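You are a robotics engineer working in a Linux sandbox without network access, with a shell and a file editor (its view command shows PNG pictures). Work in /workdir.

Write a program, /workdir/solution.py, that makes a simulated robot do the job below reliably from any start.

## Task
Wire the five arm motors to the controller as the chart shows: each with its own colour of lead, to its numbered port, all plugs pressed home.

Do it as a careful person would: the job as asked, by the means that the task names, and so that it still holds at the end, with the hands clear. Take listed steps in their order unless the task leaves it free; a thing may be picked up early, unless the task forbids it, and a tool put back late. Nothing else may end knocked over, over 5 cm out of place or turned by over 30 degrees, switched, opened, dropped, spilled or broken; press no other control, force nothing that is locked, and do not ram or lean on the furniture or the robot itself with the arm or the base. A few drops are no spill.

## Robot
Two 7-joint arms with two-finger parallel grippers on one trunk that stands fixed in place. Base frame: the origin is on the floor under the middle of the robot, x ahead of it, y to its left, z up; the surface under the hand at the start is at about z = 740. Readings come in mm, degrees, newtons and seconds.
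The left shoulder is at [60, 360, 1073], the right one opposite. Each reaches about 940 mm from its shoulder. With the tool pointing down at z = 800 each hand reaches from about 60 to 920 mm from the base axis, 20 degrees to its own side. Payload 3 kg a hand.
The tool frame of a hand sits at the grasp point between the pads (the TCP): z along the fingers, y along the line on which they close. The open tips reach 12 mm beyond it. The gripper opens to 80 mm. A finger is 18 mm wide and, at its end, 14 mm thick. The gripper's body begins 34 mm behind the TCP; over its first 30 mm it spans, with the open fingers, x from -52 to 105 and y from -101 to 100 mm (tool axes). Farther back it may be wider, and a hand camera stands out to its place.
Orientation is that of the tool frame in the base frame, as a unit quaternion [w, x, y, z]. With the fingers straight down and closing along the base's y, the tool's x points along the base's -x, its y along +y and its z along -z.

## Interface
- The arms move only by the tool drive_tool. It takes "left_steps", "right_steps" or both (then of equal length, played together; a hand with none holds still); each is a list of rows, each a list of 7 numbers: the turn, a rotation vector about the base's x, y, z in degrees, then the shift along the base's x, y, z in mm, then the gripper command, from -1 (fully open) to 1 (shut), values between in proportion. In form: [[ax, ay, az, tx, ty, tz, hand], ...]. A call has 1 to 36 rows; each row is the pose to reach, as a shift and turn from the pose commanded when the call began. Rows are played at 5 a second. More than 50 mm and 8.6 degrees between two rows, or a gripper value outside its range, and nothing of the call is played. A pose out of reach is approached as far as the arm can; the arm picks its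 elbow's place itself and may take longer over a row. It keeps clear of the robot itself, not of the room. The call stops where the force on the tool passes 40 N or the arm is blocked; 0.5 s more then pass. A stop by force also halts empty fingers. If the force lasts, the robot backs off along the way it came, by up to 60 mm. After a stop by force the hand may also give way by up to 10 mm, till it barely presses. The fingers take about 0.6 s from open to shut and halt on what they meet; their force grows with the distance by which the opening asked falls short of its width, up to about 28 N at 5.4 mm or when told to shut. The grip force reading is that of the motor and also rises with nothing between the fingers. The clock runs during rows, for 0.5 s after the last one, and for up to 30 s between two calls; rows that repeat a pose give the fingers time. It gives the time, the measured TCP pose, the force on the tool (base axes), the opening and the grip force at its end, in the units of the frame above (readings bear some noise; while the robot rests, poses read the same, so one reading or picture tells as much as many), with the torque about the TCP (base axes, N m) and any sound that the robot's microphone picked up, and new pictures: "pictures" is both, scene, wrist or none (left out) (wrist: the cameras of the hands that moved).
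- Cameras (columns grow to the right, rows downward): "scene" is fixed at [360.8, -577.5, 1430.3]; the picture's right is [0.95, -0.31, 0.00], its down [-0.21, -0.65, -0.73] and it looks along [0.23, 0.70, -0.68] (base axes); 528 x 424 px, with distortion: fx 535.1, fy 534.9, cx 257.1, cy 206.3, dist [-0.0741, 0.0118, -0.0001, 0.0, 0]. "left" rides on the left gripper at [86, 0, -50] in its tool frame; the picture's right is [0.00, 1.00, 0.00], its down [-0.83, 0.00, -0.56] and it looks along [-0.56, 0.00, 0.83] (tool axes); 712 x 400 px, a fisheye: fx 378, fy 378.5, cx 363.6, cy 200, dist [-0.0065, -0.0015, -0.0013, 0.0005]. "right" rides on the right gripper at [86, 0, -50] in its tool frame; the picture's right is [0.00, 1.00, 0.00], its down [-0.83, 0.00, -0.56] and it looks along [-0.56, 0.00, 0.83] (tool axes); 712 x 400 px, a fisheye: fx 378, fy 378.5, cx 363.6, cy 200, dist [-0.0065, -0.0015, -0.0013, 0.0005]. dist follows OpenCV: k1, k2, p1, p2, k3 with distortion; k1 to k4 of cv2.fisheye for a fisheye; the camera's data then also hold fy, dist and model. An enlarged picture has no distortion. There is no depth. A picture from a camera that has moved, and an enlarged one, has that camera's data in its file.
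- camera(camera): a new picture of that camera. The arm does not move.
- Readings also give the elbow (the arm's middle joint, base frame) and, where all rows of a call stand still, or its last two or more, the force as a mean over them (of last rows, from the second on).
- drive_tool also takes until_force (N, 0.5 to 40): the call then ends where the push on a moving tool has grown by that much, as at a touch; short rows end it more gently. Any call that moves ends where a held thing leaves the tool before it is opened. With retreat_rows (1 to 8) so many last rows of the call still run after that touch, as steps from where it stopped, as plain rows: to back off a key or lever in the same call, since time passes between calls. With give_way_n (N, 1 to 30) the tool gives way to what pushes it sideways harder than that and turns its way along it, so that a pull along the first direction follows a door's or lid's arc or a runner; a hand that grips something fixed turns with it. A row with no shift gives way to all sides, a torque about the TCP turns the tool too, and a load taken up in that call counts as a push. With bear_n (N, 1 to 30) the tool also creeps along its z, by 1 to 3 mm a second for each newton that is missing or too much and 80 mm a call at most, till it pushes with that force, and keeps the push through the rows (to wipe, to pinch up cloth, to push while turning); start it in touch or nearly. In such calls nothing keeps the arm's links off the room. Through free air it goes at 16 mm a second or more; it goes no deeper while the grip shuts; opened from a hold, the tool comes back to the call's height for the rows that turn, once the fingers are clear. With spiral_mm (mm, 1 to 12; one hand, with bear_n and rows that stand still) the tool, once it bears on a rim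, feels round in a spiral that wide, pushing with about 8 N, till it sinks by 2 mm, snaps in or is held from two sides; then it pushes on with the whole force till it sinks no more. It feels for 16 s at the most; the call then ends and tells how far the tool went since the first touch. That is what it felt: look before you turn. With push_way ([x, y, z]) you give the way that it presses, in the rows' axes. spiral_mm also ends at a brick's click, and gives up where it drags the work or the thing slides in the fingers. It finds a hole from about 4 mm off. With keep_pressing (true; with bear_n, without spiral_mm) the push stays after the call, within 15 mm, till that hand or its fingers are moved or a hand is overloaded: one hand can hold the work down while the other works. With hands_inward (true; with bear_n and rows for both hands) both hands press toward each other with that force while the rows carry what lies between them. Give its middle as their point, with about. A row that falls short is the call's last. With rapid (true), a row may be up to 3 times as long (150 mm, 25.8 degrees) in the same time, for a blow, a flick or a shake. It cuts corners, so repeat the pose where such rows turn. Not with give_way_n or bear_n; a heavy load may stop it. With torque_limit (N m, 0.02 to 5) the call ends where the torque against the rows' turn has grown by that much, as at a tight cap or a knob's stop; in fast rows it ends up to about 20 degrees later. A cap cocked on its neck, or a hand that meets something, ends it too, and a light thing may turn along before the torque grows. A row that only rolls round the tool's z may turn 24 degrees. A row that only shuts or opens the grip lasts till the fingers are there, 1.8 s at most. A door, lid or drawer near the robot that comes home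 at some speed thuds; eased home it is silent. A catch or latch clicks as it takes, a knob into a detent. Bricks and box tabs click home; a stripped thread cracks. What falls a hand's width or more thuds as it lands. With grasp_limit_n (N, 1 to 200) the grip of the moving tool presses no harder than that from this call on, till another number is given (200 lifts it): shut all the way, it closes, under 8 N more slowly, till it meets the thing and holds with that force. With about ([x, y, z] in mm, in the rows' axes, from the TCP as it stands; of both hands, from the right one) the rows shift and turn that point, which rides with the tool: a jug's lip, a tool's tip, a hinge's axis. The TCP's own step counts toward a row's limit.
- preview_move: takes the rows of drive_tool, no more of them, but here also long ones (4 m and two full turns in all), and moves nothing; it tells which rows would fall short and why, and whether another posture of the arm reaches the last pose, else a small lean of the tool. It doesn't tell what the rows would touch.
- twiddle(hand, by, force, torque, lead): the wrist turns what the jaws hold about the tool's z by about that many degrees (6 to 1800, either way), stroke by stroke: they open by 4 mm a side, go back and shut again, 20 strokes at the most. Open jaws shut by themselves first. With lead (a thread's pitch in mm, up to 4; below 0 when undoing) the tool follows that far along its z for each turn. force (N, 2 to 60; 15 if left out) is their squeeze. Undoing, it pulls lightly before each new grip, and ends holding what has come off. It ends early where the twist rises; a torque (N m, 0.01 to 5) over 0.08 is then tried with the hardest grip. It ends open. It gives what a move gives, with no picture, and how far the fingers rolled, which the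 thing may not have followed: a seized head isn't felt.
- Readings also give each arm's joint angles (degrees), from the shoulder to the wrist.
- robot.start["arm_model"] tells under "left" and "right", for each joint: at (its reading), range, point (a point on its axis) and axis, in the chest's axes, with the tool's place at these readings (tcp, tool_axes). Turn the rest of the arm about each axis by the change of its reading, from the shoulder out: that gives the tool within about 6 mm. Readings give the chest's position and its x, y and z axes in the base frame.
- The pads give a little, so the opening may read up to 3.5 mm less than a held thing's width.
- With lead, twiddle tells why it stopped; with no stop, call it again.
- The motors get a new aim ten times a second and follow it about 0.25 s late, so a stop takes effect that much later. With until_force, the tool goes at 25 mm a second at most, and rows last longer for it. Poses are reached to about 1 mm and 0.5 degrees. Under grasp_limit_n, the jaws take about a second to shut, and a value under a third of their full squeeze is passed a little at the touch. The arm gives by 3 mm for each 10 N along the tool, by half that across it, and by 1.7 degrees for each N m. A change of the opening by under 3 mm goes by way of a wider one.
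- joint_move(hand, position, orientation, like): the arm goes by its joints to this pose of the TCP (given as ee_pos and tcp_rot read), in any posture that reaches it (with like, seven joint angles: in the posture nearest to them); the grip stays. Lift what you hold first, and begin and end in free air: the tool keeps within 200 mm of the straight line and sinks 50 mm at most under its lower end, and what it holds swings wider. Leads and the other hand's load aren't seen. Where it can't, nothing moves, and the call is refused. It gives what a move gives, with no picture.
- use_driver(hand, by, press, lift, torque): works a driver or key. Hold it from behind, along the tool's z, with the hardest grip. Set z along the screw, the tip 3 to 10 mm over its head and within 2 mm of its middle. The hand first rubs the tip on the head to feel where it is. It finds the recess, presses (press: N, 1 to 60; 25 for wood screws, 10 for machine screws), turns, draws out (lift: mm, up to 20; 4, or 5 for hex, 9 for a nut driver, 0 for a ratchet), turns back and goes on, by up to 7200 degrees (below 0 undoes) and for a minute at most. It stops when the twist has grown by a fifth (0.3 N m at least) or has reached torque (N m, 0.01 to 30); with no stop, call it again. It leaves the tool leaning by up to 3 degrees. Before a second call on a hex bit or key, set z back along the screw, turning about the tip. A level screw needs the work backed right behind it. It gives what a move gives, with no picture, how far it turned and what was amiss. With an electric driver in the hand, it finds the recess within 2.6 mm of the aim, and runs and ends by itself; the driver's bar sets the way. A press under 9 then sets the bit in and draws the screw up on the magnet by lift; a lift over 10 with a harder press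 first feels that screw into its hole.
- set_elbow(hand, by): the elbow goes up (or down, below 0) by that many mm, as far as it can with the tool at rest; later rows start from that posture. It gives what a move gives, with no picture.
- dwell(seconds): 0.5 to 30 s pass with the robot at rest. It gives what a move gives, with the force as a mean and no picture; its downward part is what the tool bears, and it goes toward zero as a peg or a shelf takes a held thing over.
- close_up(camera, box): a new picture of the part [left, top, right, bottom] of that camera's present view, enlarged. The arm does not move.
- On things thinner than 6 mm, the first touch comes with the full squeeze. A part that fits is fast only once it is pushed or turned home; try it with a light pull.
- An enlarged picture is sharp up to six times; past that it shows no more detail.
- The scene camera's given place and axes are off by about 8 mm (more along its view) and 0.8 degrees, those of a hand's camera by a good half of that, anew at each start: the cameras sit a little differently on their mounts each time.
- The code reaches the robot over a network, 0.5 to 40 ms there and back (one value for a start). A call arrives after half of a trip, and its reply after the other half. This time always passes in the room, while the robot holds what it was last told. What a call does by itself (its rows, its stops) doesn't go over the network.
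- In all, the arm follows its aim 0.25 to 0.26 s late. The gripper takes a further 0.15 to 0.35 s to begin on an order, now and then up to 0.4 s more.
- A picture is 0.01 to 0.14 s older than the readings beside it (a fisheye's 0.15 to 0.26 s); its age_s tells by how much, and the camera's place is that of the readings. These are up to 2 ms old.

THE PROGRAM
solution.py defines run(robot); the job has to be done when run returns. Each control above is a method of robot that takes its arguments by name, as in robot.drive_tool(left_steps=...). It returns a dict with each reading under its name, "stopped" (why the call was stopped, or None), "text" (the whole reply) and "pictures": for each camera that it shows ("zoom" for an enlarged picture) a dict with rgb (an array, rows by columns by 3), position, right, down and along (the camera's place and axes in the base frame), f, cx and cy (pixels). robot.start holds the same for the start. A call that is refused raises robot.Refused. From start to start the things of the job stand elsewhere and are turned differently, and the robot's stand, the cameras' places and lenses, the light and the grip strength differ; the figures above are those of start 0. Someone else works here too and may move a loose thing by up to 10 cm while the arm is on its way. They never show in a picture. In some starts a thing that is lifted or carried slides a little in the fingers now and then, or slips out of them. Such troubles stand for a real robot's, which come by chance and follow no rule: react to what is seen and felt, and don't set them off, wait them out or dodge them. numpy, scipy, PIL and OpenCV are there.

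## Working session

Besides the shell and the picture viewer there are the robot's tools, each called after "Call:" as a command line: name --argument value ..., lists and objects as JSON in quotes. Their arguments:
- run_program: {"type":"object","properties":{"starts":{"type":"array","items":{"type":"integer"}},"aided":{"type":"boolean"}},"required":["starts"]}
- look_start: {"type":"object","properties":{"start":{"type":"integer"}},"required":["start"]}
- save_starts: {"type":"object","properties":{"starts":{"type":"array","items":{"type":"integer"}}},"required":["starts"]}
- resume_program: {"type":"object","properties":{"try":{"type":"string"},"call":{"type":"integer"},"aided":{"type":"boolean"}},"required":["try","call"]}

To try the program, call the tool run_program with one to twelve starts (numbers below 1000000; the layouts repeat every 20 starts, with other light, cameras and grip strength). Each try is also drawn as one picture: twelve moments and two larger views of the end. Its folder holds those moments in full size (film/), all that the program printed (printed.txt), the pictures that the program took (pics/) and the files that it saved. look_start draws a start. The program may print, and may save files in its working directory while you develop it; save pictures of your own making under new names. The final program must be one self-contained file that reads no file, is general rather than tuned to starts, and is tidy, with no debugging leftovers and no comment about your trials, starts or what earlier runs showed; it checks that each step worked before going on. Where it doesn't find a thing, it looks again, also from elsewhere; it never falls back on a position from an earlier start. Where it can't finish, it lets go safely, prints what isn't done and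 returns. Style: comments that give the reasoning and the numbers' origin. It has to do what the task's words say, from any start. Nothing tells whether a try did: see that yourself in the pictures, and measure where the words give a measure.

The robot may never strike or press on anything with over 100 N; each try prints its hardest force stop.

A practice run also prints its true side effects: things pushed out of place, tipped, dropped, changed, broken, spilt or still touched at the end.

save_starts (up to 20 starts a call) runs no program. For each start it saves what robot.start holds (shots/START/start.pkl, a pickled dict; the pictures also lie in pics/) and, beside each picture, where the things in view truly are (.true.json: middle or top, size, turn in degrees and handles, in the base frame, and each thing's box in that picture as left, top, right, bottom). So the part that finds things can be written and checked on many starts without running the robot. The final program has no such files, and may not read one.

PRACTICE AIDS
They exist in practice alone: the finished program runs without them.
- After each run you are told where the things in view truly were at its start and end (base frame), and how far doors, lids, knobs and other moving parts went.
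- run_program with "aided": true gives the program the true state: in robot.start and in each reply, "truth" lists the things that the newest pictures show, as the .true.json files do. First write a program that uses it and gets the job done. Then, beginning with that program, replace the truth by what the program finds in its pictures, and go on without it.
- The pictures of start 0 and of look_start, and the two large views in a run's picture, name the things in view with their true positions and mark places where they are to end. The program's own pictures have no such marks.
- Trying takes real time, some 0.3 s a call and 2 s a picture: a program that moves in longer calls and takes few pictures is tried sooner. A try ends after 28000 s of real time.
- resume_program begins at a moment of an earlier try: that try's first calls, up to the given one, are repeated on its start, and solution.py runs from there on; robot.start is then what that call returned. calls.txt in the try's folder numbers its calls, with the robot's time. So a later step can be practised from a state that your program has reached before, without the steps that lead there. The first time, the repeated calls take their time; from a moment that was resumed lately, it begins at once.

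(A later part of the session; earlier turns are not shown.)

View /workdir/m.png

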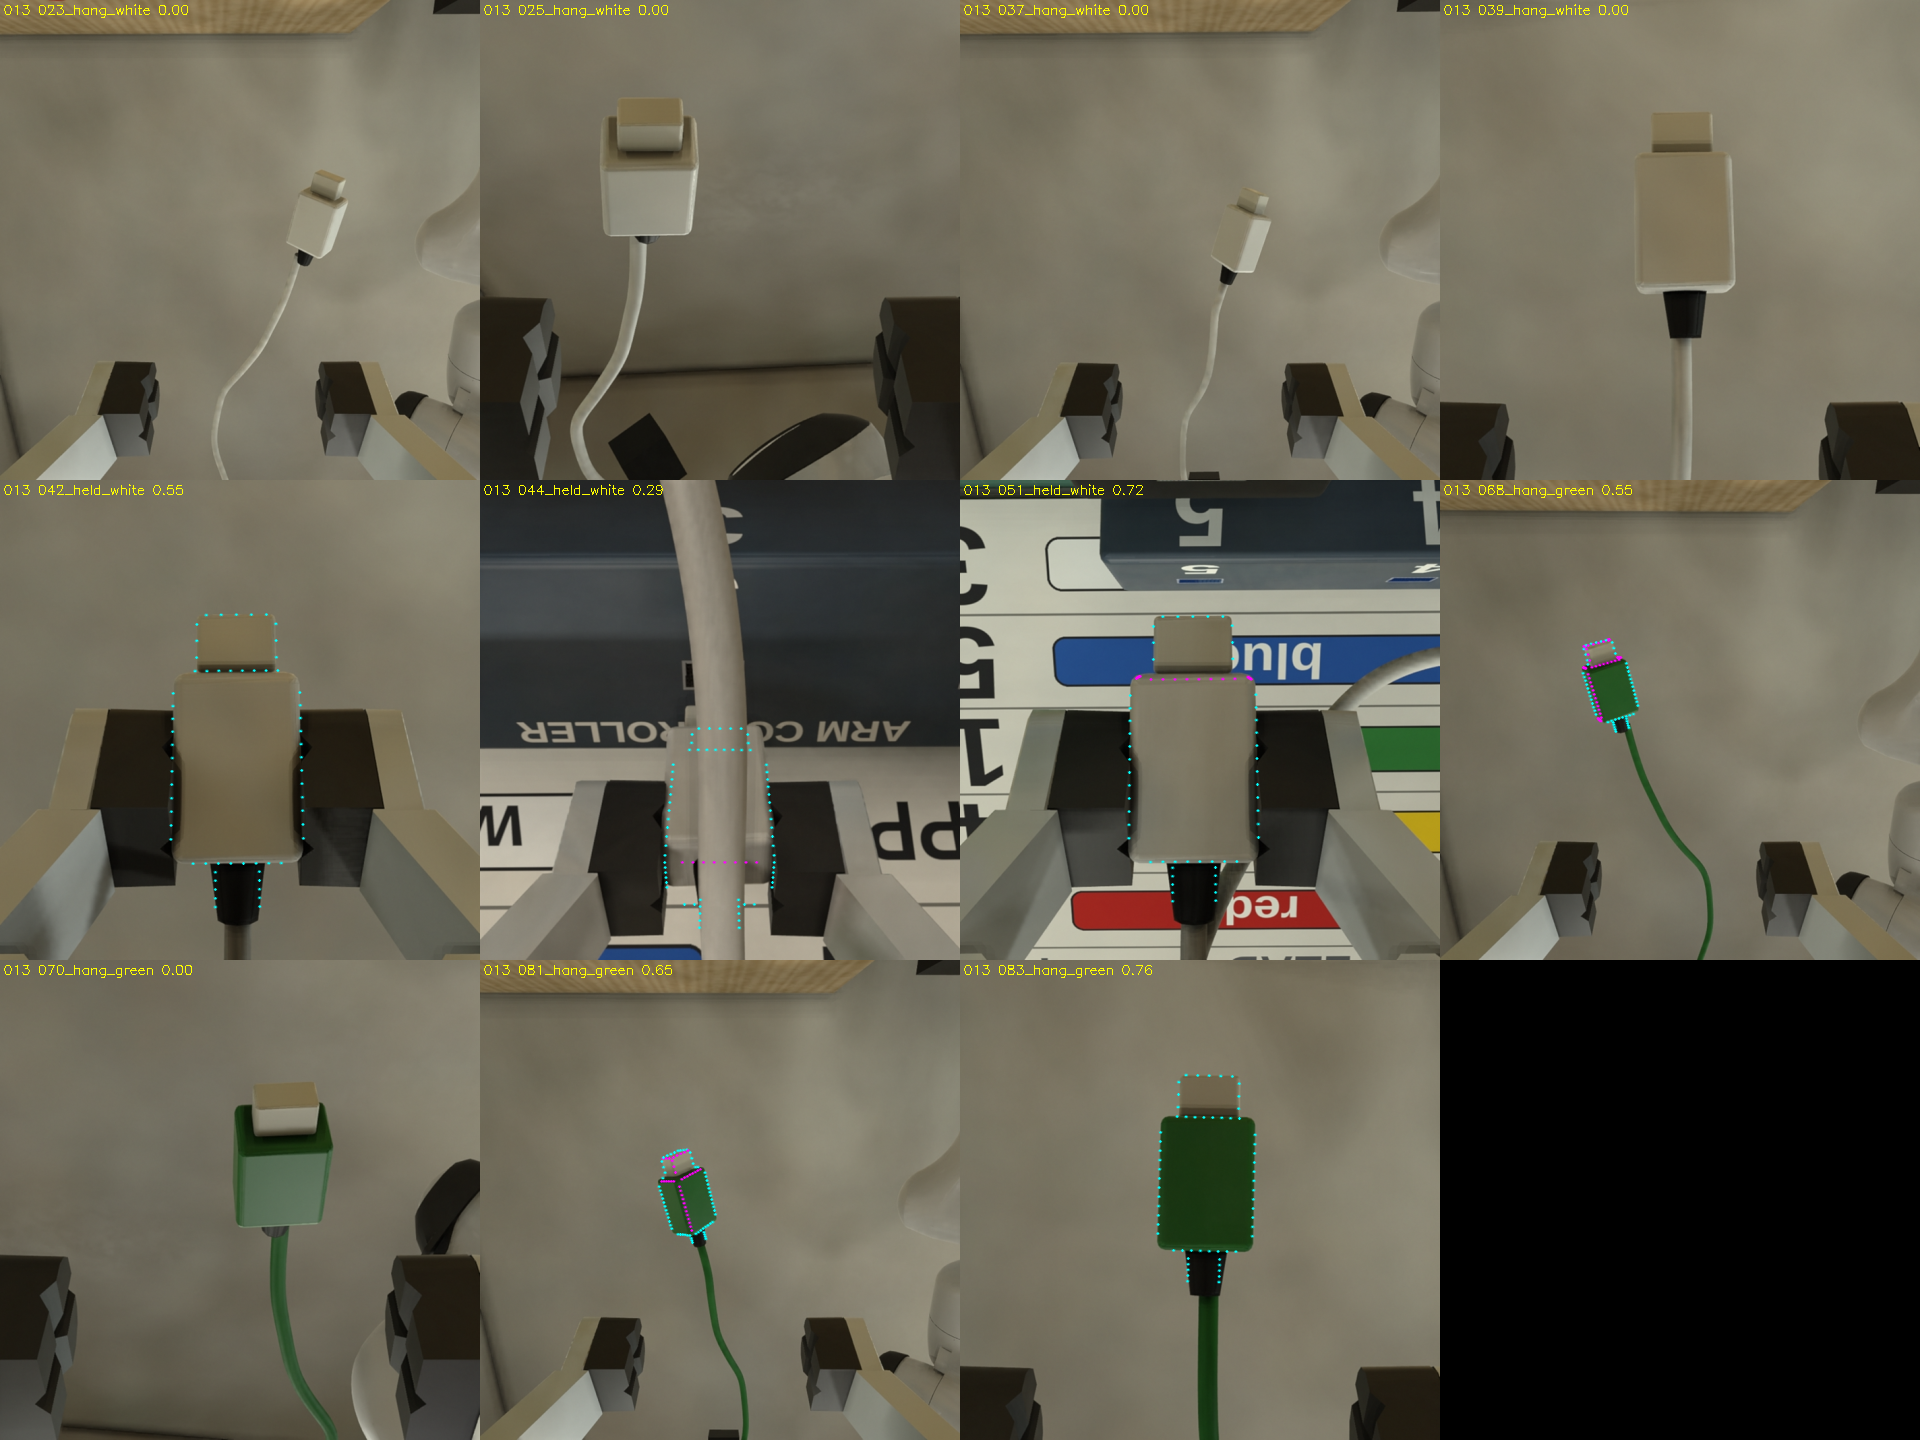

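View /workdir/runs/013_start0/film.png

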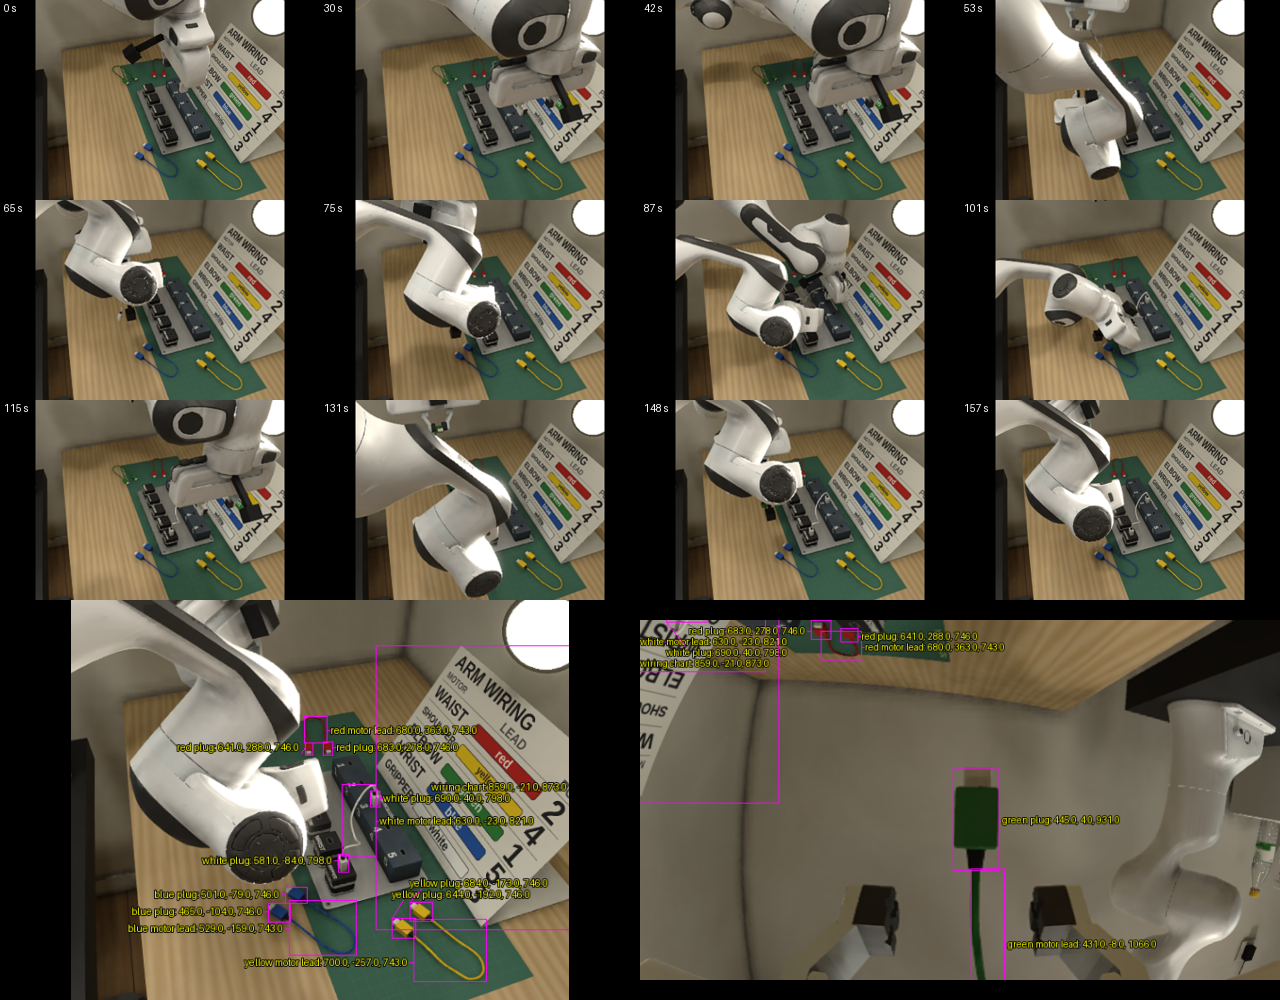

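```bash
cd /workdir; cat src/a_base.py
```

```text
"""Wire five arm motors to their controller, as the chart on the table shows.

A lead lies flat, but its plugs go into the sockets from above, so both plugs need a new grip.
For each lead the arm that will reach its port is the "port hand", the other the "motor hand":

1. The port hand lifts the lead by one plug, so that the other plug hangs nose down.
2. The motor hand takes the hanging plug from the side and offers its rear to the port hand,
   which lets the first plug go and grips this one from behind.
3. The motor hand takes the plug that now hangs, slanting, so that it can set it from the front.
4. The port hand presses its plug into the port, then the motor hand its plug into the motor.

The next step always follows from what the hands are felt to hold, so a slip only sets the
sequence back. Lengths are in mm, angles in degrees. Sizes of things were measured in pictures.
"""
import itertools

import cv2
import numpy as np
from scipy.optimize import least_squares, linear_sum_assignment
from scipy.spatial.transform import Rotation

HANDS = ('left', 'right')
SIDE = {'left': 1, 'right': -1}
OTHER = {'left': 'right', 'right': 'left'}
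UP = np.array([0.0, 0.0, 1.0])
COLOURS = ('red', 'yellow', 'green', 'blue', 'white')
MOTORS = ('WAIST', 'SHOULDER', 'ELBOW', 'WRIST', 'GRIPPER')
PORTS = ('1', '2', '3', '4', '5')

# Board frame: origin in the rim of the middle motor's socket, x toward the controller, z up.
# Motors and ports both count from the left, 62 apart; the rims are 50 above the table.
SOCKETS = {name: np.array([x, 62.0 * (2 - row), 0.0])
           for x, names in ((0, MOTORS), (109, PORTS)) for row, name in enumerate(names)}
BOARD_HEIGHT = 50
TABLE_Z = 740

# Plug frame: origin in the body's front face, z along the nose, y across the 17 mm width.
BODY, NOSE = 24.0, 7.7


class Trouble(Exception):
    """A step did not work; the job goes on from whatever the hands still hold."""


# ---------------------------------------------------------------------------------- geometry

def unit(v):
    return v / (np.linalg.norm(v, axis=-1, keepdims=True) + 1e-12)


def turn(vector):
    return Rotation.from_rotvec(vector, degrees=True).as_matrix()


def rotvec(R):
    return Rotation.from_matrix(R).as_rotvec(degrees=True)


def heading(angle):
    return np.array([np.cos(np.radians(angle)), np.sin(np.radians(angle)), 0.0])


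def azimuth(v):
    return np.degrees(np.arctan2(v[1], v[0]))


def wrap(angle, period=360):
    return (angle + period / 2) % period - period / 2


def aim(angle, pitch):
    """Tool axes for fingers that point toward an azimuth and down by pitch, the camera below."""
    ahead, t = heading(angle), np.radians(pitch)
    x, z = -UP * np.cos(t) - ahead * np.sin(t), ahead * np.cos(t) - UP * np.sin(t)
    return np.column_stack([x, np.cross(z, x), z])


def inward(hand):
    return -90 * SIDE[hand]


def grid(*axes):
    return np.stack(np.meshgrid(*axes, indexing='ij'), -1).astype(float)


class Pose:
    """A frame's origin p and axes R; calling it carries points out of that frame."""

    def __init__(self, p, R=np.eye(3)):
        self.p, self.R = np.array(p, float), R

    def __call__(self, points):
        return self.p + np.asarray(points) @ self.R.T

    def __matmul__(self, other):
        return Pose(self(other.p), self.R @ other.R)

    def __add__(self, shift):
        return Pose(self.p + shift, self.R)

    def inverse(self):
        return Pose(-self.p @ self.R, self.R.T)

    def back(self, distance):
        return self + -distance * self.R[:, 2]


def depth_in(points, low, high):
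    """How far points lie inside a box; below zero outside it."""
    return np.minimum(points - low, np.subtract(high, points)).min(-1)


# ---------------------------------------------------------------------------------- pictures

class View:
    """A picture with its camera. seat: the mount's error (shift, turn) in the camera's axes."""

    def __init__(self, picture, seat=np.zeros(6)):
        self.picture, self.rgb = picture, picture['rgb']
        axes = np.array([picture[k] for k in ('right', 'down', 'along')], float).T
        self.position = picture['position'] + axes @ seat[:3]
        self.axes = axes @ turn(seat[3:])
        self.focal = np.array([picture['f'], picture.get('fy', picture['f'])])
        self.centre = np.array([picture['cx'], picture['cy']])

    def project(self, points):
        X = (points - self.position) @ self.axes
        r = np.hypot(X[..., 0], X[..., 1]) + 1e-9
        k = self.picture.get('dist', (0, 0))
        if self.picture.get('model') == 'fisheye':
            t = np.arctan2(r, X[..., 2])
            spread = t * np.polyval([k[3], k[2], k[1], k[0], 1], t * t)
        else:
            t = r / np.maximum(X[..., 2], 1e-3)
            spread = t * np.polyval([k[1], k[0], 1], np.minimum(t * t, 1))
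        return self.centre + self.focal * X[..., :2] * (spread / r)[..., None]

    def ray(self, pixel):
        """The line of sight through a pixel of an enlarged (undistorted) picture."""
        return self.axes @ unit(np.r_[(pixel - self.centre) / self.focal, 1.0])

    def scale(self, point):
        """Pixels for each mm at that point."""
        return self.focal[0] / np.linalg.norm(point - self.position)

    def sample(self, image, points):
        """The image's values where the points appear; NaN outside it."""
        uv = self.project(points).astype(np.float32)
        values = cv2.remap(image.astype(np.float32, copy=False), uv.reshape(-1, *uv.shape[-2:]),
                           None, cv2.INTER_LINEAR, borderValue=(np.nan,) * 4)
        return values.reshape(uv.shape[:-1] + image.shape[2:])


def tint(rgb, colour):
    """How much each pixel has a lead's colour, 0 to 1. Ratios keep shade from mattering."""
    rgb = rgb.astype(np.float32)
    r, g, b = np.moveaxis(rgb, -1, 0)
    total = r + g + b + 30
    if colour == 'white':
        spread = (np.maximum(np.maximum(r, g), b) - np.minimum(np.minimum(r, g), b)) / total
        return np.clip(total / 150 - 1.6, 0, 1) * np.clip(2 - 13 * spread, 0, 1)
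    # The second number is the excess that the lead's plastic shows. The other terms keep out
    # orange, bare wood and the mat's bluish green.
    excess, full = {'red': (r - np.maximum(g, b) - 2 * np.abs(g - b), 0.3),
                    'yellow': (np.minimum(r, g) - b - 0.5 * np.abs(r - g) - 0.06 * total, 0.2),
                    'green': (g - np.maximum(r, b) - 0.7 * np.maximum(b - r, 0), 0.17),
                    'blue': (b - np.maximum(r, g) - 0.03 * total, 0.16)}[colour]
    return np.clip(excess / total / full, 0, 1)


def blobs(mask, least_width):
    """Areas and centres (column, row) of the mask's parts that are at least that many px wide."""
    disc = cv2.getStructuringElement(cv2.MORPH_ELLIPSE, (int(least_width) | 1,) * 2)
    solid = cv2.morphologyEx(mask.astype(np.uint8), cv2.MORPH_OPEN, disc)
    _, _, stats, centres = cv2.connectedComponentsWithStats(solid)
    return zip(stats[1:, cv2.CC_STAT_AREA], centres[1:])


# --------------------------------------------------------------------------- board and chart

MOTOR_ROW = ([-24, -145, -50], [18, 145, 0])
CONTROLLER = ([79, -148, -50], [133, 148, 0])
PLATE = ([-43, -165, -50], [135, 165, -46])


def search(points, rate, middle, span, steps):
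    """The best rated upright pose for a pattern of points, and its rating.

    middle and span are x, y and yaw, steps the first grid's; finer grids follow round the best.
    """
    best, span, steps = (np.array(v, float) for v in (middle, span, steps))
    for _ in range(3):
        tried = best + grid(*map(np.arange, -span, span + 1e-6, steps)).reshape(-1, 3)
        turned = points @ turn(tried[:, 2:] * UP).transpose(0, 2, 1)
        score = np.nan_to_num(rate(turned + (tried * [1, 1, 0])[:, None]), nan=-1)
        best, span, steps = tried[score.argmax()], 2 * steps, steps / 3
    return Pose(best * [1, 1, 0], turn(best[2] * UP)), score.max()


def find_board(views):
    """The board's pose to about 15 mm, or None: two rows whose tops are dark in every view."""
    rows = 62 * np.arange(-2, 3)
    # Pairs of points inside and outside an edge, off the print: both rears and both ends.
    edges = [(grid([7], rows), grid([28], rows)), (grid([118], rows), grid([146], rows))]
    edges += [(grid([-4, 6, 104, 113, 122], [134 * end]), grid([-4, 6, 104, 113, 122], [160 * end]))
              for end in (-1, 1)]
    points = np.c_[np.concatenate([side.reshape(5, 2) for edge in edges for side in edge]),
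                   np.full(40, TABLE_Z + BOARD_HEIGHT)]
    images = []
    for view in views:
        _, g, b = np.moveaxis(view.rgb + 10.0, -1, 0)
        light = np.log(np.clip(g, 55, 120)) + 2 * np.clip(1 - b / g, 0.05, 0.25)  # the mat counts as light
        images.append(cv2.GaussianBlur(light, (0, 0), 4))

    def rate(world):
        light = np.fmax.reduce([view.sample(image, world) for view, image in zip(views, images)])
        contrast = np.diff(light.reshape(-1, 4, 2, 5), axis=2)[:, :, 0]
        return contrast.mean((1, 2)) - 0.5 * contrast.std((1, 2))

    place, score = search(points, rate, [600, 0, 0], [204, 300, 30], [12, 12, 6])
    if score > 0.2:
        return place + (TABLE_Z + BOARD_HEIGHT) * UP


def find_socket(view, place, radius, sizes=(1,)):
    """The middle of a socket's bright rim (9.1 x 14.3, 0.85 wide) near a pose, or None."""
    pitch = 0.25
    n = int(radius / pitch)
    plane = grid(np.arange(-26 - n, 27 + n), np.arange(-37 - n, 38 + n), [0])[:, :, 0] * pitch
    flat = view.sample(view.rgb[..., 0], place(plane))
    if np.isnan(flat).mean() > 0.6:
        return None
    scores = []
    for size in sizes:
        outside = (np.abs(plane[n:-n, n:-n, :2]) / size - [4.55, 7.15]).max(-1)
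        rim = np.clip(1.4 - np.abs(outside + 0.425) / 0.5, 0, 1).astype(np.float32)
        score = cv2.matchTemplate(np.nan_to_num(flat), rim, cv2.TM_CCOEFF_NORMED,
                                  mask=((outside > -1) & (outside < 1.5)).astype(np.float32))
        scores.append(np.where(np.abs(score) < 0.999, score, 0))
    score = max(scores, key=np.max)
    i, j = np.unravel_index(score.argmax(), score.shape)
    if score[i, j] < 0.65 or not (0 < i < 2 * n and 0 < j < 2 * n):
        return None
    peak = [(c - a) / (2 * (2 * b - a - c) + 1e-9)
            for a, b, c in (score[i - 1:i + 2, j], score[i, j - 1:j + 2])]
    return place([(i + peak[0] - n) * pitch, (j + peak[1] - n) * pitch, 0])


def calibrate(board, pictures):
    """The board's exact pose and both cameras' seats, from (hand, picture) pairs of the board.

    A seat error turns with the hand and the board does not, which tells the two apart.
    """
    def unpack(x):
        return (Pose(board.p + x[:3], turn(x[3] * UP) @ board.R),
                {'left': x[4:10], 'right': x[10:16]}, x[16:].reshape(-1, 3))

    def misses(x):
        place, seats, wobble = unpack(x)
        views = [View(picture, seats[hand]) for hand, picture in pictures]
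        seen = [(view.project(place(rims[:, :3]) + shift) - rims[:, 3:]).ravel() / view.scale(place.p) / 0.12
                for view, shift, rims in zip(views, wobble, sightings)]
        # Rims are found to about 0.12, each picture's pose is off by about 0.4, and the table's
        # height is given.
        return np.concatenate(seen + [wobble.ravel() / 0.4, [x[2] / 0.4],
                                      x[4:16] / np.tile([8, 8, 8, 0.6, 0.6, 0.6], 2)])

    x = np.zeros(16 + 3 * len(pictures))
    # At first a camera may sit 12 mm too high or low, which changes a rim's size by 6 %.
    for radius, sizes in ((26, (0.95, 1, 1.05)), (4, (1,))):
        place, seats, _ = unpack(x)
        sightings = []
        for hand, picture in pictures:
            view = View(picture, seats[hand])
            rims = [(socket, find_socket(view, place @ Pose(socket), radius, sizes))
                    for socket in SOCKETS.values()]
            sightings.append(np.reshape([[*socket, *view.project(rim)] for socket, rim in rims
                                         if rim is not None], (-1, 5)))
        if min(sum(len(rims) for (owner, _), rims in zip(pictures, sightings) if owner == hand)
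               for hand in HANDS) < 8:
            return None
        for loss in ('soft_l1', 'cauchy'):
            x = least_squares(misses, x, loss=loss, f_scale=2, max_nfev=25).x
    return unpack(x)[:2]


# The chart is an A3 sheet that leans back by 28. Chart frame: origin under the middle of the
# sheet, x to the rear, y to the reader's left. ROWS are measured up the sheet.
SLOPE = np.array([np.sin(np.radians(28)), 0, np.cos(np.radians(28))])
ROWS = 209 - 44.5 * np.arange(5)


def on_sheet(right, up):
    across, along = np.meshgrid(right, up)
    return along[..., None] * SLOPE - across[..., None] * np.array([0, 1, 0])


def find_chart(views, board):
    """The chart's pose, by its column of colour bars and of digits on even paper, or None."""
    ink = on_sheet([-50, -30, -10, 80, 100, 121, 165], ROWS).reshape(-1, 3)
    paper = np.concatenate([on_sheet([-203, -64, 137, 195], ROWS).reshape(-1, 3),
                            on_sheet([-45, 35, 115], ROWS - 18).reshape(-1, 3),
                            on_sheet([-45, 115], ROWS + 18).reshape(-1, 3)])
    images = [cv2.GaussianBlur(np.log(view.rgb.min(-1) + 15.0), (0, 0), 1.5) for view in views]

    def rate(world):
        light = np.array([view.sample(image, world) for view, image in zip(views, images)])
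        dark, even = np.split(np.nan_to_num(light, nan=4.0), [len(ink)], -1)
        return (even.mean(-1) - dark.mean(-1) - 0.5 * even.std(-1)).mean(0)

    table = (board.p[2] - BOARD_HEIGHT) * UP
    place, score = search(np.concatenate([ink, paper]) + table, rate,
                          [*board([270, 0, 0])[:2], 0], [140, 276, 30], [10, 12, 6])
    if score > 0.3:
        return place + table


def glyphs(ink, shape):
    """The ink's bounding box at a standard size, ready to be correlated."""
    rows, columns = np.flatnonzero(ink.sum(1) > 1), np.flatnonzero(ink.sum(0) > 1)
    if min(len(rows), len(columns)) < 3:
        return np.zeros(shape[0] * shape[1])
    box = ink[rows[0]:rows[-1] + 1, columns[0]:columns[-1] + 1].astype(np.float32)
    box = cv2.GaussianBlur(cv2.resize(box, shape, interpolation=cv2.INTER_AREA), (0, 0), 1.2)
    return unit(box.ravel() - box.mean())


def likeness(cell, words, shape):
    """How well the print in a cell of the chart matches each of the words."""
    grey = np.nan_to_num(cell.mean(-1))
    seen = glyphs(grey < np.percentile(grey, [5, 90]).mean(), shape)
    # The chart's letters have no serifs, but its 1 has a foot.
    drawn = [cv2.putText(np.zeros((80, 400), np.uint8), word, (10, 62),
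                         cv2.FONT_HERSHEY_COMPLEX if word == '1' else cv2.FONT_HERSHEY_SIMPLEX,
                         2, 1, 7) for word in words]
    return [seen @ glyphs(ink, shape) for ink in drawn]


def read_chart(views, chart):
    """[(motor, colour, port)], or None. Each value is used once, which settles doubtful ones."""
    scores = np.zeros((3, 5, 5))
    for view, (row, up) in itertools.product(views, enumerate(ROWS)):
        def cell(left, right, half):
            sheet = on_sheet(np.arange(left, right, 0.5), up - np.arange(-half, half, 0.5))
            return view.sample(view.rgb, chart(sheet))
        bar = np.nan_to_num(cell(85, 120, 6))
        scores[0, row] += likeness(cell(-202, -63, 16), MOTORS, (80, 14))
        scores[1, row] += [tint(bar, c).mean() if c != 'white' else 0.25 for c in COLOURS]
        scores[2, row] += likeness(cell(142, 190, 19), PORTS, (14, 20))
    picks = [linear_sum_assignment(score, maximize=True)[1] for score in scores]
    if min(score[range(5), pick].min() for score, pick in zip(scores, picks)) > 0.2:
        return [(MOTORS[m], COLOURS[c], PORTS[p]) for m, c, p in zip(*picks)]


def chart_depth(points, chart):
    """How far points lie inside the chart's stand (420 wide, 193 deep, 265 high)."""
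    local = chart.inverse()(points)
    behind = local[..., 0] * SLOPE[2] - local[..., 2] * SLOPE[0]
    return np.minimum(behind, depth_in(local, [0, -210, -50], [193, 210, 265]))
```

```bash
cd /workdir; cat src/b_plugs.py src/c_arms.py
```

```text
# ------------------------------------------------------------------------------------- plugs

# Body, nose and the cable's black boot as rounded boxes: middle, half sizes, radius of the edges.
PARTS = (([0, 0, -BODY / 2], [6.2, 8.5, BODY / 2], 2.4),
         ([0, 0, NOSE / 2 - 2], [3.05, 5.5, NOSE / 2 + 2], 0.8),
         ([0, 0, -BODY - 4], [2.9, 2.9, 5.5], 2.9))
MIDDLE = [0, 0, -BODY / 2]


def plug_edges():
    """Places along all edges: the rounding's axis, its direction, both faces, radius, part."""
    rows = []
    for part, (middle, half, radius) in enumerate(PARTS):
        for a, b, c in ((0, 1, 2), (1, 2, 0), (2, 0, 1)):
            length = half[a] - radius - 0.5
            for sb, sc, t in itertools.product((-1, 1), (-1, 1), np.linspace(-1, 1, int(half[a]))):
                along, one, two = np.eye(3)[[a, b, c]] * [[1], [sb], [sc]]
                core = middle + along * t * length + one * (half[b] - radius) + two * (half[c] - radius)
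                if length > 0 and (part != 1 or core[2] > 0.5):
                    rows.append((core, along, one, two, radius, part))
    return [np.array(column) for column in zip(*rows)]


EDGES = plug_edges()


def plug_outline(eyes):
    """Edge points, their normals across the line of sight and their weights, for each eye."""
    core, along, one, two, radius, part = EDGES
    sight = core - eyes[:, None]
    faces = ((sight * one).sum(-1) < 0).astype(int) + ((sight * two).sum(-1) < 0)
    normal = unit(np.cross(along, sight))
    normal *= np.sign((normal * (one + two)).sum(-1) + 1e-9)[..., None]
    points = core + radius[:, None] * np.where((faces == 1)[..., None], normal, unit(one + two))
    # An edge with one face in view is an outline; with two it is a crease, which shows less.
    weight = ((faces == 1) + 0.3 * (faces == 2) * (part < 2)) * np.linalg.norm(
        np.cross(along, unit(sight)), axis=-1)
    for k, (middle, half, _) in enumerate(PARTS):
        ends = [(np.add(middle, np.multiply(half, end)) - points) / (eyes[:, None] - points + 1e-9)
                for end in (-1, 1)]
        weight *= (part == k) | (np.minimum(*ends).max(-1).clip(0) > np.maximum(*ends).min(-1))
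    return points, normal, weight


def fit_plug(view, colour, seeds, slack, jaws=None):
    """(score, pose) of the plug whose edges match the picture best; the score is their share.

    Each seed is drawn to ever nearer edges. slack: how far it is expected to be off, along and
    about the plug's axes. jaws: the tool that holds it, whose pads dent and hide the outline.
    """
    p0, R0 = np.array([seed.p for seed in seeds]), np.array([seed.R for seed in seeds])
    p, R = p0, R0
    image = np.dstack([np.log(view.rgb + np.float32(20)),
                       np.float32(0.7 * (colour != 'white')) * tint(view.rgb, colour)])
    stiff = np.diag(1 / np.r_[slack[:3], np.radians(slack[3:])] ** 2)
    steps = np.linspace(-1, 1, 14)
    between = (steps[1:] + steps[:-1]) / 2
    for reach, rounds, kept in ((4.5, 2, 40), (3, 2, 20), (2, 2, 10), (1.4, 2, 6), (1, 2, 6), (0.7, 3, 1)):
        blurred = cv2.GaussianBlur(image, (0, 0), max(0.5, 0.08 * reach * view.scale(p[0])))
        for _ in range(rounds):
            points, normal, weight = plug_outline(np.einsum('sji,sj->si', R, view.position - p))
            world, across = p[:, None] + points @ R.transpose(0, 2, 1), normal @ R.transpose(0, 2, 1)
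            weight *= np.isfinite(view.sample(blurred, world)[..., 0])
            if jaws:
                inside = jaws.inverse()(world)
                weight *= (depth_in(inside, [-11, -99, -99], [11, 99, 13]) < 0) | (abs(inside[..., 1]) < 7)
            profile = view.sample(blurred, world[:, :, None] + across[:, :, None] * reach * steps[:, None])
            jump = np.nan_to_num(np.linalg.norm(np.diff(profile, axis=2), axis=-1))
            jump = np.maximum(jump - np.median(jump, axis=-1, keepdims=True), 0)
            best = (np.sqrt(jump) * np.exp(-between ** 2)).argmax(-1).clip(1, len(between) - 2)
            a, b, c = (np.take_along_axis(jump, best[..., None] + k, -1)[..., 0] for k in (-1, 0, 1))
            offset = reach * (between[best] + (steps[1] - steps[0]) * (c - a) / (a + b + c + 1e-6))
            clear = weight * (1 - 1 / (1 + ((a + b + c) / 0.08) ** 2))  # grain makes jumps under 8 %
            J = np.concatenate([normal, np.cross(points, normal)], -1)
            drift = np.c_[np.einsum('sji,sj->si', R, p - p0), np.radians(rotvec(R0.transpose(0, 2, 1) @ R))]
            miss = offset
            for width in (0.6, 0.3, 0.2):
                trust = clear / (1 + (miss / (width * reach)) ** 2) ** 2 / (0.7 * reach) ** 2
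                JW = J.transpose(0, 2, 1) * trust[:, None]
                move = np.linalg.solve(JW @ J + stiff,
                                       JW @ offset[..., None] - stiff @ drift[..., None])[..., 0]
                miss = offset - np.einsum('ski,si->sk', J, move)
            p, R = p + np.einsum('sij,sj->si', R, move[:, :3]), R @ turn(np.degrees(move[:, 3:]))
        score = (clear * np.exp(-(miss / (0.3 * reach)) ** 2)).sum(1) / (weight.sum(1) + 1)
        p, R, p0, R0 = (array[np.argsort(-score)[:kept]] for array in (p, R, p0, R0))
    return score.max(), Pose(p[0], R[0])


def hanging_plug(view, colour, guess, radius):
    """(score, pose) of a plug that hangs within the radius of a guess."""
    scale = view.scale(guess)
    mask = tint(cv2.GaussianBlur(view.rgb, (0, 0), 1), colour) > 0.5
    # A body covers about 430 square mm, which tells roughly how far away a blob is.
    middles = [view.position + view.ray(centre) * view.focal[0] * np.sqrt(430 / area)
               for area, centre in blobs(mask, 7 * scale)]
    turns = [turn(tilt) @ aim(angle, 90) for angle in range(0, 180, 30)
             for tilt in ([0, 0, 0], [18, 0, 0], [-18, 0, 0], [0, 18, 0], [0, -18, 0])]
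    seeds = [Pose(middle, R).back(-BODY / 2) for middle in middles for R in turns
             if np.linalg.norm(middle - guess) < radius]
    return fit_plug(view, colour, seeds, [12, 12, 12, 15, 15, 25]) if seeds else (0, None)


def held_plug(view, colour, tool, last):
    """(score, pose) of a plug between the pads; it can only have slid or turned in their plane."""
    seeds = [tool @ Pose(last.p + [x, 0, z]) @ Pose([0, 0, 0], last.R) @ Pose(MIDDLE, turn([0, tilt, 0]))
             @ Pose(np.negative(MIDDLE))
             for x in (-4, 0, 4) for z in (-4, 0, 4) for tilt in (-15, 0, 15)]
    return fit_plug(view, colour, seeds, [6, 1, 6, 2, 15, 2], tool)


def lying_plugs(view, colour, height, around, radius):
    """[(score, pose)] of that colour's plugs on a surface, best first.

    Laid on the plane through its middle, a body's outline is centred whatever the viewpoint.
    Its direction is the one with the black boot behind and the bright nose ahead.
    """
    span = np.arange(-radius, radius)
    plane = grid(around[0] + span, around[1] + span, [height + 6])[:, :, 0]
    coloured = tint(view.rgb, colour)
    light = np.log(view.rgb.astype(np.float32) + 10)
    marks = np.dstack([coloured, light.max(-1), light.min(-1)])
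    parts = [grid([-5], [-5, 0, 5], [-20, -12, -4]), grid([0], [-17, 17], [-20, -12, -4]),
             grid([-1], [0], [-27, -29, -31]), grid([-1], [-8, 8], [-31, -34]),
             grid([-3], [-3, 0, 3], [3, 5.5])]
    points = np.concatenate([part.reshape(-1, 3) for part in parts]) - MIDDLE
    cuts = np.cumsum([part.size // 3 for part in parts])[:-1]
    turns = np.array([aim(angle, 0) for angle in range(0, 360, 4)])
    shifts = grid(*[np.arange(-4.5, 5, 1.5)] * 2, [0]).reshape(-1, 1, 1, 3)
    found = []
    for area, (j, i) in blobs(view.sample(coloured, plane) > 0.5, 9):
        if not 200 < area < 1300:
            continue
        middle = plane[0, 0] + [i, j, 0]
        values = view.sample(marks, middle + shifts + points @ turns.transpose(0, 2, 1))
        body, flank, boot, beside, nose = (part.mean(2) for part in np.split(values, cuts, 2))
        score = np.nan_to_num(body[..., 0] - flank[..., 0]
                              + 0.5 * np.minimum(np.minimum(beside[..., 1], body[..., 1]) - boot[..., 1], 1.2)
                              + 0.3 * np.minimum(nose[..., 2] - boot[..., 2], 2))
        weight = np.exp(30 * (score - score.max()))
        weight /= weight.sum()
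        middle = middle + weight.sum(1) @ shifts[:, 0, 0]
        R = aim(azimuth(weight.sum(0) @ turns[:, :, 2]), 0)
        if score.max() > 0.3:
            found.append((score.max(), Pose(middle, R).back(-BODY / 2)))
    return sorted(found, key=lambda plug: -plug[0])


# -------------------------------------------------------------------------------------- arms

def reach_left(hand, pose):
    """How far the arm is from being stretched out at a pose; the lengths are the arm model's."""
    way = pose.back(207).p - [60, 360 * SIDE[hand], 1073]
    along = way @ pose.R[:, 2]
    # The last joint lets the hand point from 150 inward to 70 outward of the arm's direction.
    swing = wrap((azimuth(pose.R[:, 1]) - 90 - azimuth(way)) * SIDE[hand] + 40)
    return min(719 - np.hypot(along, np.linalg.norm(way - along * pose.R[:, 2]) - 88),
               3 * (115 - abs(swing)))


def hand_points(opening):
    """Corners of the fingers, and of body, camera and wrist, in the tool's frame."""
    fingers = grid([-9, 9], np.outer([-1, 1], opening / 2 + np.array([0, 14])).ravel(), [12, -10])
    bulk = [grid([-32, 32], np.linspace(-100, 100, 9), [-34, -100]), grid([-52], [-35, 35], [-53, -89]),
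            grid([83, 111], [-14, 14], [-56, -84]), grid([-50, 0, 50], [-50, 0, 50], [-140, -200])]
    return fingers.reshape(-1, 3), np.concatenate([part.reshape(-1, 3) for part in bulk])


class Arms:
    """Moves, grips, pictures and sounds of both arms."""

    def __init__(self, robot):
        self.robot, self.reading = robot, robot.start
        self.opening = dict.fromkeys(HANDS, 80)
        self.seats = dict.fromkeys(HANDS, np.zeros(6))
        self.first = {hand: (self.pose(hand), robot.start['pictures'][hand]) for hand in HANDS}
        self.sounds = []
        self.asked = {hand: self.pose(hand).p for hand in HANDS}

    def pose(self, hand):
        w, *xyz = self.reading[hand + '_tcp_rot']
        return Pose(self.reading[hand + '_ee_pos'], Rotation.from_quat([*xyz, w]).as_matrix())

    def width(self, hand):
        return self.reading[hand + '_gripper_width']

    def drive(self, rows, **options):
        """Play each hand's rows (turn and shift). True if it ended at a touch that was asked for."""
        steps = {hand + '_steps': [[*map(float, row), 1 - self.opening[hand] / 40] for row in rows[hand]]
                 for hand in rows}
        try:
            self.reading = self.robot.drive_tool(**steps, **options)
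        except self.robot.Refused as refusal:
            raise Trouble(f'a move was refused: {refusal}') from None
        for line in self.reading['text'].splitlines():
            if line.startswith('heard'):
                self.sounds += [sound for sound in ('snap', 'pop') if sound in line]
        stop = self.reading['stopped']
        for hand in rows:
            self.asked[hand] = (self.pose(hand).p if stop or 'bear_n' in options
                                else self.asked[hand] + rows[hand][-1][3:])
        if stop and 'as much as was asked' not in stop and 'bear_n' not in options:
            raise Trouble(stop)
        return bool(stop)

    def go(self, *legs, step=45, rest=1, **options):
        """Move through legs, each {hand: pose}, by step mm a row; True if a touch ended it.

        The joints stick within a millimetre or two of their aim, at random, so the start is
        taken half way between where the hand was sent and where it is.
        Yaw is interpolated within the wrist's range and never the short way across its stop.
        """
        def state(hand, pose):
            yaw, roll, pitch = Rotation.from_matrix(pose.R @ aim(0, 0).T).as_euler('ZXY', degrees=True)
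            return np.r_[pose.p, wrap(yaw + 70 * SIDE[hand]), roll, pitch]

        def pose_of(hand, values):
            R = Rotation.from_euler('ZXY', values[3:] - [70 * SIDE[hand], 0, 0], degrees=True)
            return Pose(values[:3], R.as_matrix() @ aim(0, 0))

        hands = [hand for hand in HANDS if any(hand in leg for leg in legs)]
        for hand in hands:
            self.asked[hand] = (self.asked[hand] + self.pose(hand).p) / 2
        corners = [{hand: Pose(self.asked[hand], self.pose(hand).R) for hand in hands}]
        for leg in legs:
            corners.append({**corners[-1], **leg})
        states = np.array([[state(hand, corner[hand]) for hand in hands] for corner in corners])
        change = np.diff(states, axis=0)
        # A row may be 50 mm and 8.6 degrees long; the first and last two are eased.
        times = np.r_[0, np.maximum(np.linalg.norm(change[..., :3], axis=-1) / step,
                                    np.linalg.norm(change[..., 3:], axis=-1) / 7).max(1).cumsum()]
        speeds = np.r_[0.25, 0.6, np.ones(int(times[-1])), 0.6, 0.25] if times[-1] > 1 else np.ones(1)
        ticks = times[-1] * np.r_[0, speeds.cumsum() / speeds.sum(), np.ones(rest)]
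        paths = {hand: [pose_of(hand, values) for values in
                        np.transpose([np.interp(ticks, times, column) for column in states[:, k].T])]
                 for k, hand in enumerate(hands)}
        for k in range(0, len(ticks) - 1, 36):
            if self.drive({hand: [[*rotvec(pose.R @ path[k].R.T), *(pose.p - path[k].p)]
                                  for pose in path[k + 1:k + 37]] for hand, path in paths.items()},
                          **options):
                return True
        if not options and any(self.miss(hand, corners[-1][hand])[0] > 12 for hand in hands):
            raise Trouble('an arm fell short')
        return False

    def miss(self, hand, goal):
        pose = self.pose(hand)
        return np.linalg.norm(goal.p - pose.p), np.linalg.norm(rotvec(goal.R @ pose.R.T))

    def settle(self, hand, goal, within):
        """Go to a pose in free air and correct until it reads right."""
        for _ in range(6):
            shift, angle = self.miss(hand, goal)
            if shift < within and angle < within + 0.3:
                break
            self.go({hand: goal}, step=15, rest=0)

    def creep(self, hand, goal):
        """The last stretch of a way that should be free."""
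        if self.go({hand: goal}, step=5, rest=0, until_force=7):
            raise Trouble('the hand touched something')

    def jaws(self, hand, opening):
        """Set the opening (0 grips) and return the width that the fingers come to."""
        self.opening[hand] = opening
        self.drive({hand: np.zeros((1, 6))})
        return self.width(hand)

    def look(self, hand):
        return View(self.robot.camera(camera=hand)['pictures'][hand], self.seats[hand])

    def zoom(self, hand, point, radius):
        """An enlarged view round a point. The camera rides on the hand, so any picture aims it."""
        tool, picture = self.first[hand]
        view, point = View(picture, self.seats[hand]), (tool @ self.pose(hand).inverse())(point)
        size = np.array(view.rgb.shape[1::-1])
        half = min(radius * view.scale(point), size[1] / 2)
        centre = view.project(point).clip(half, size - half)
        reply = self.robot.close_up(camera=hand, box=[int(v) for v in (*centre - half, *centre + half)])
        return View(reply['pictures']['zoom'], self.seats[hand])
```

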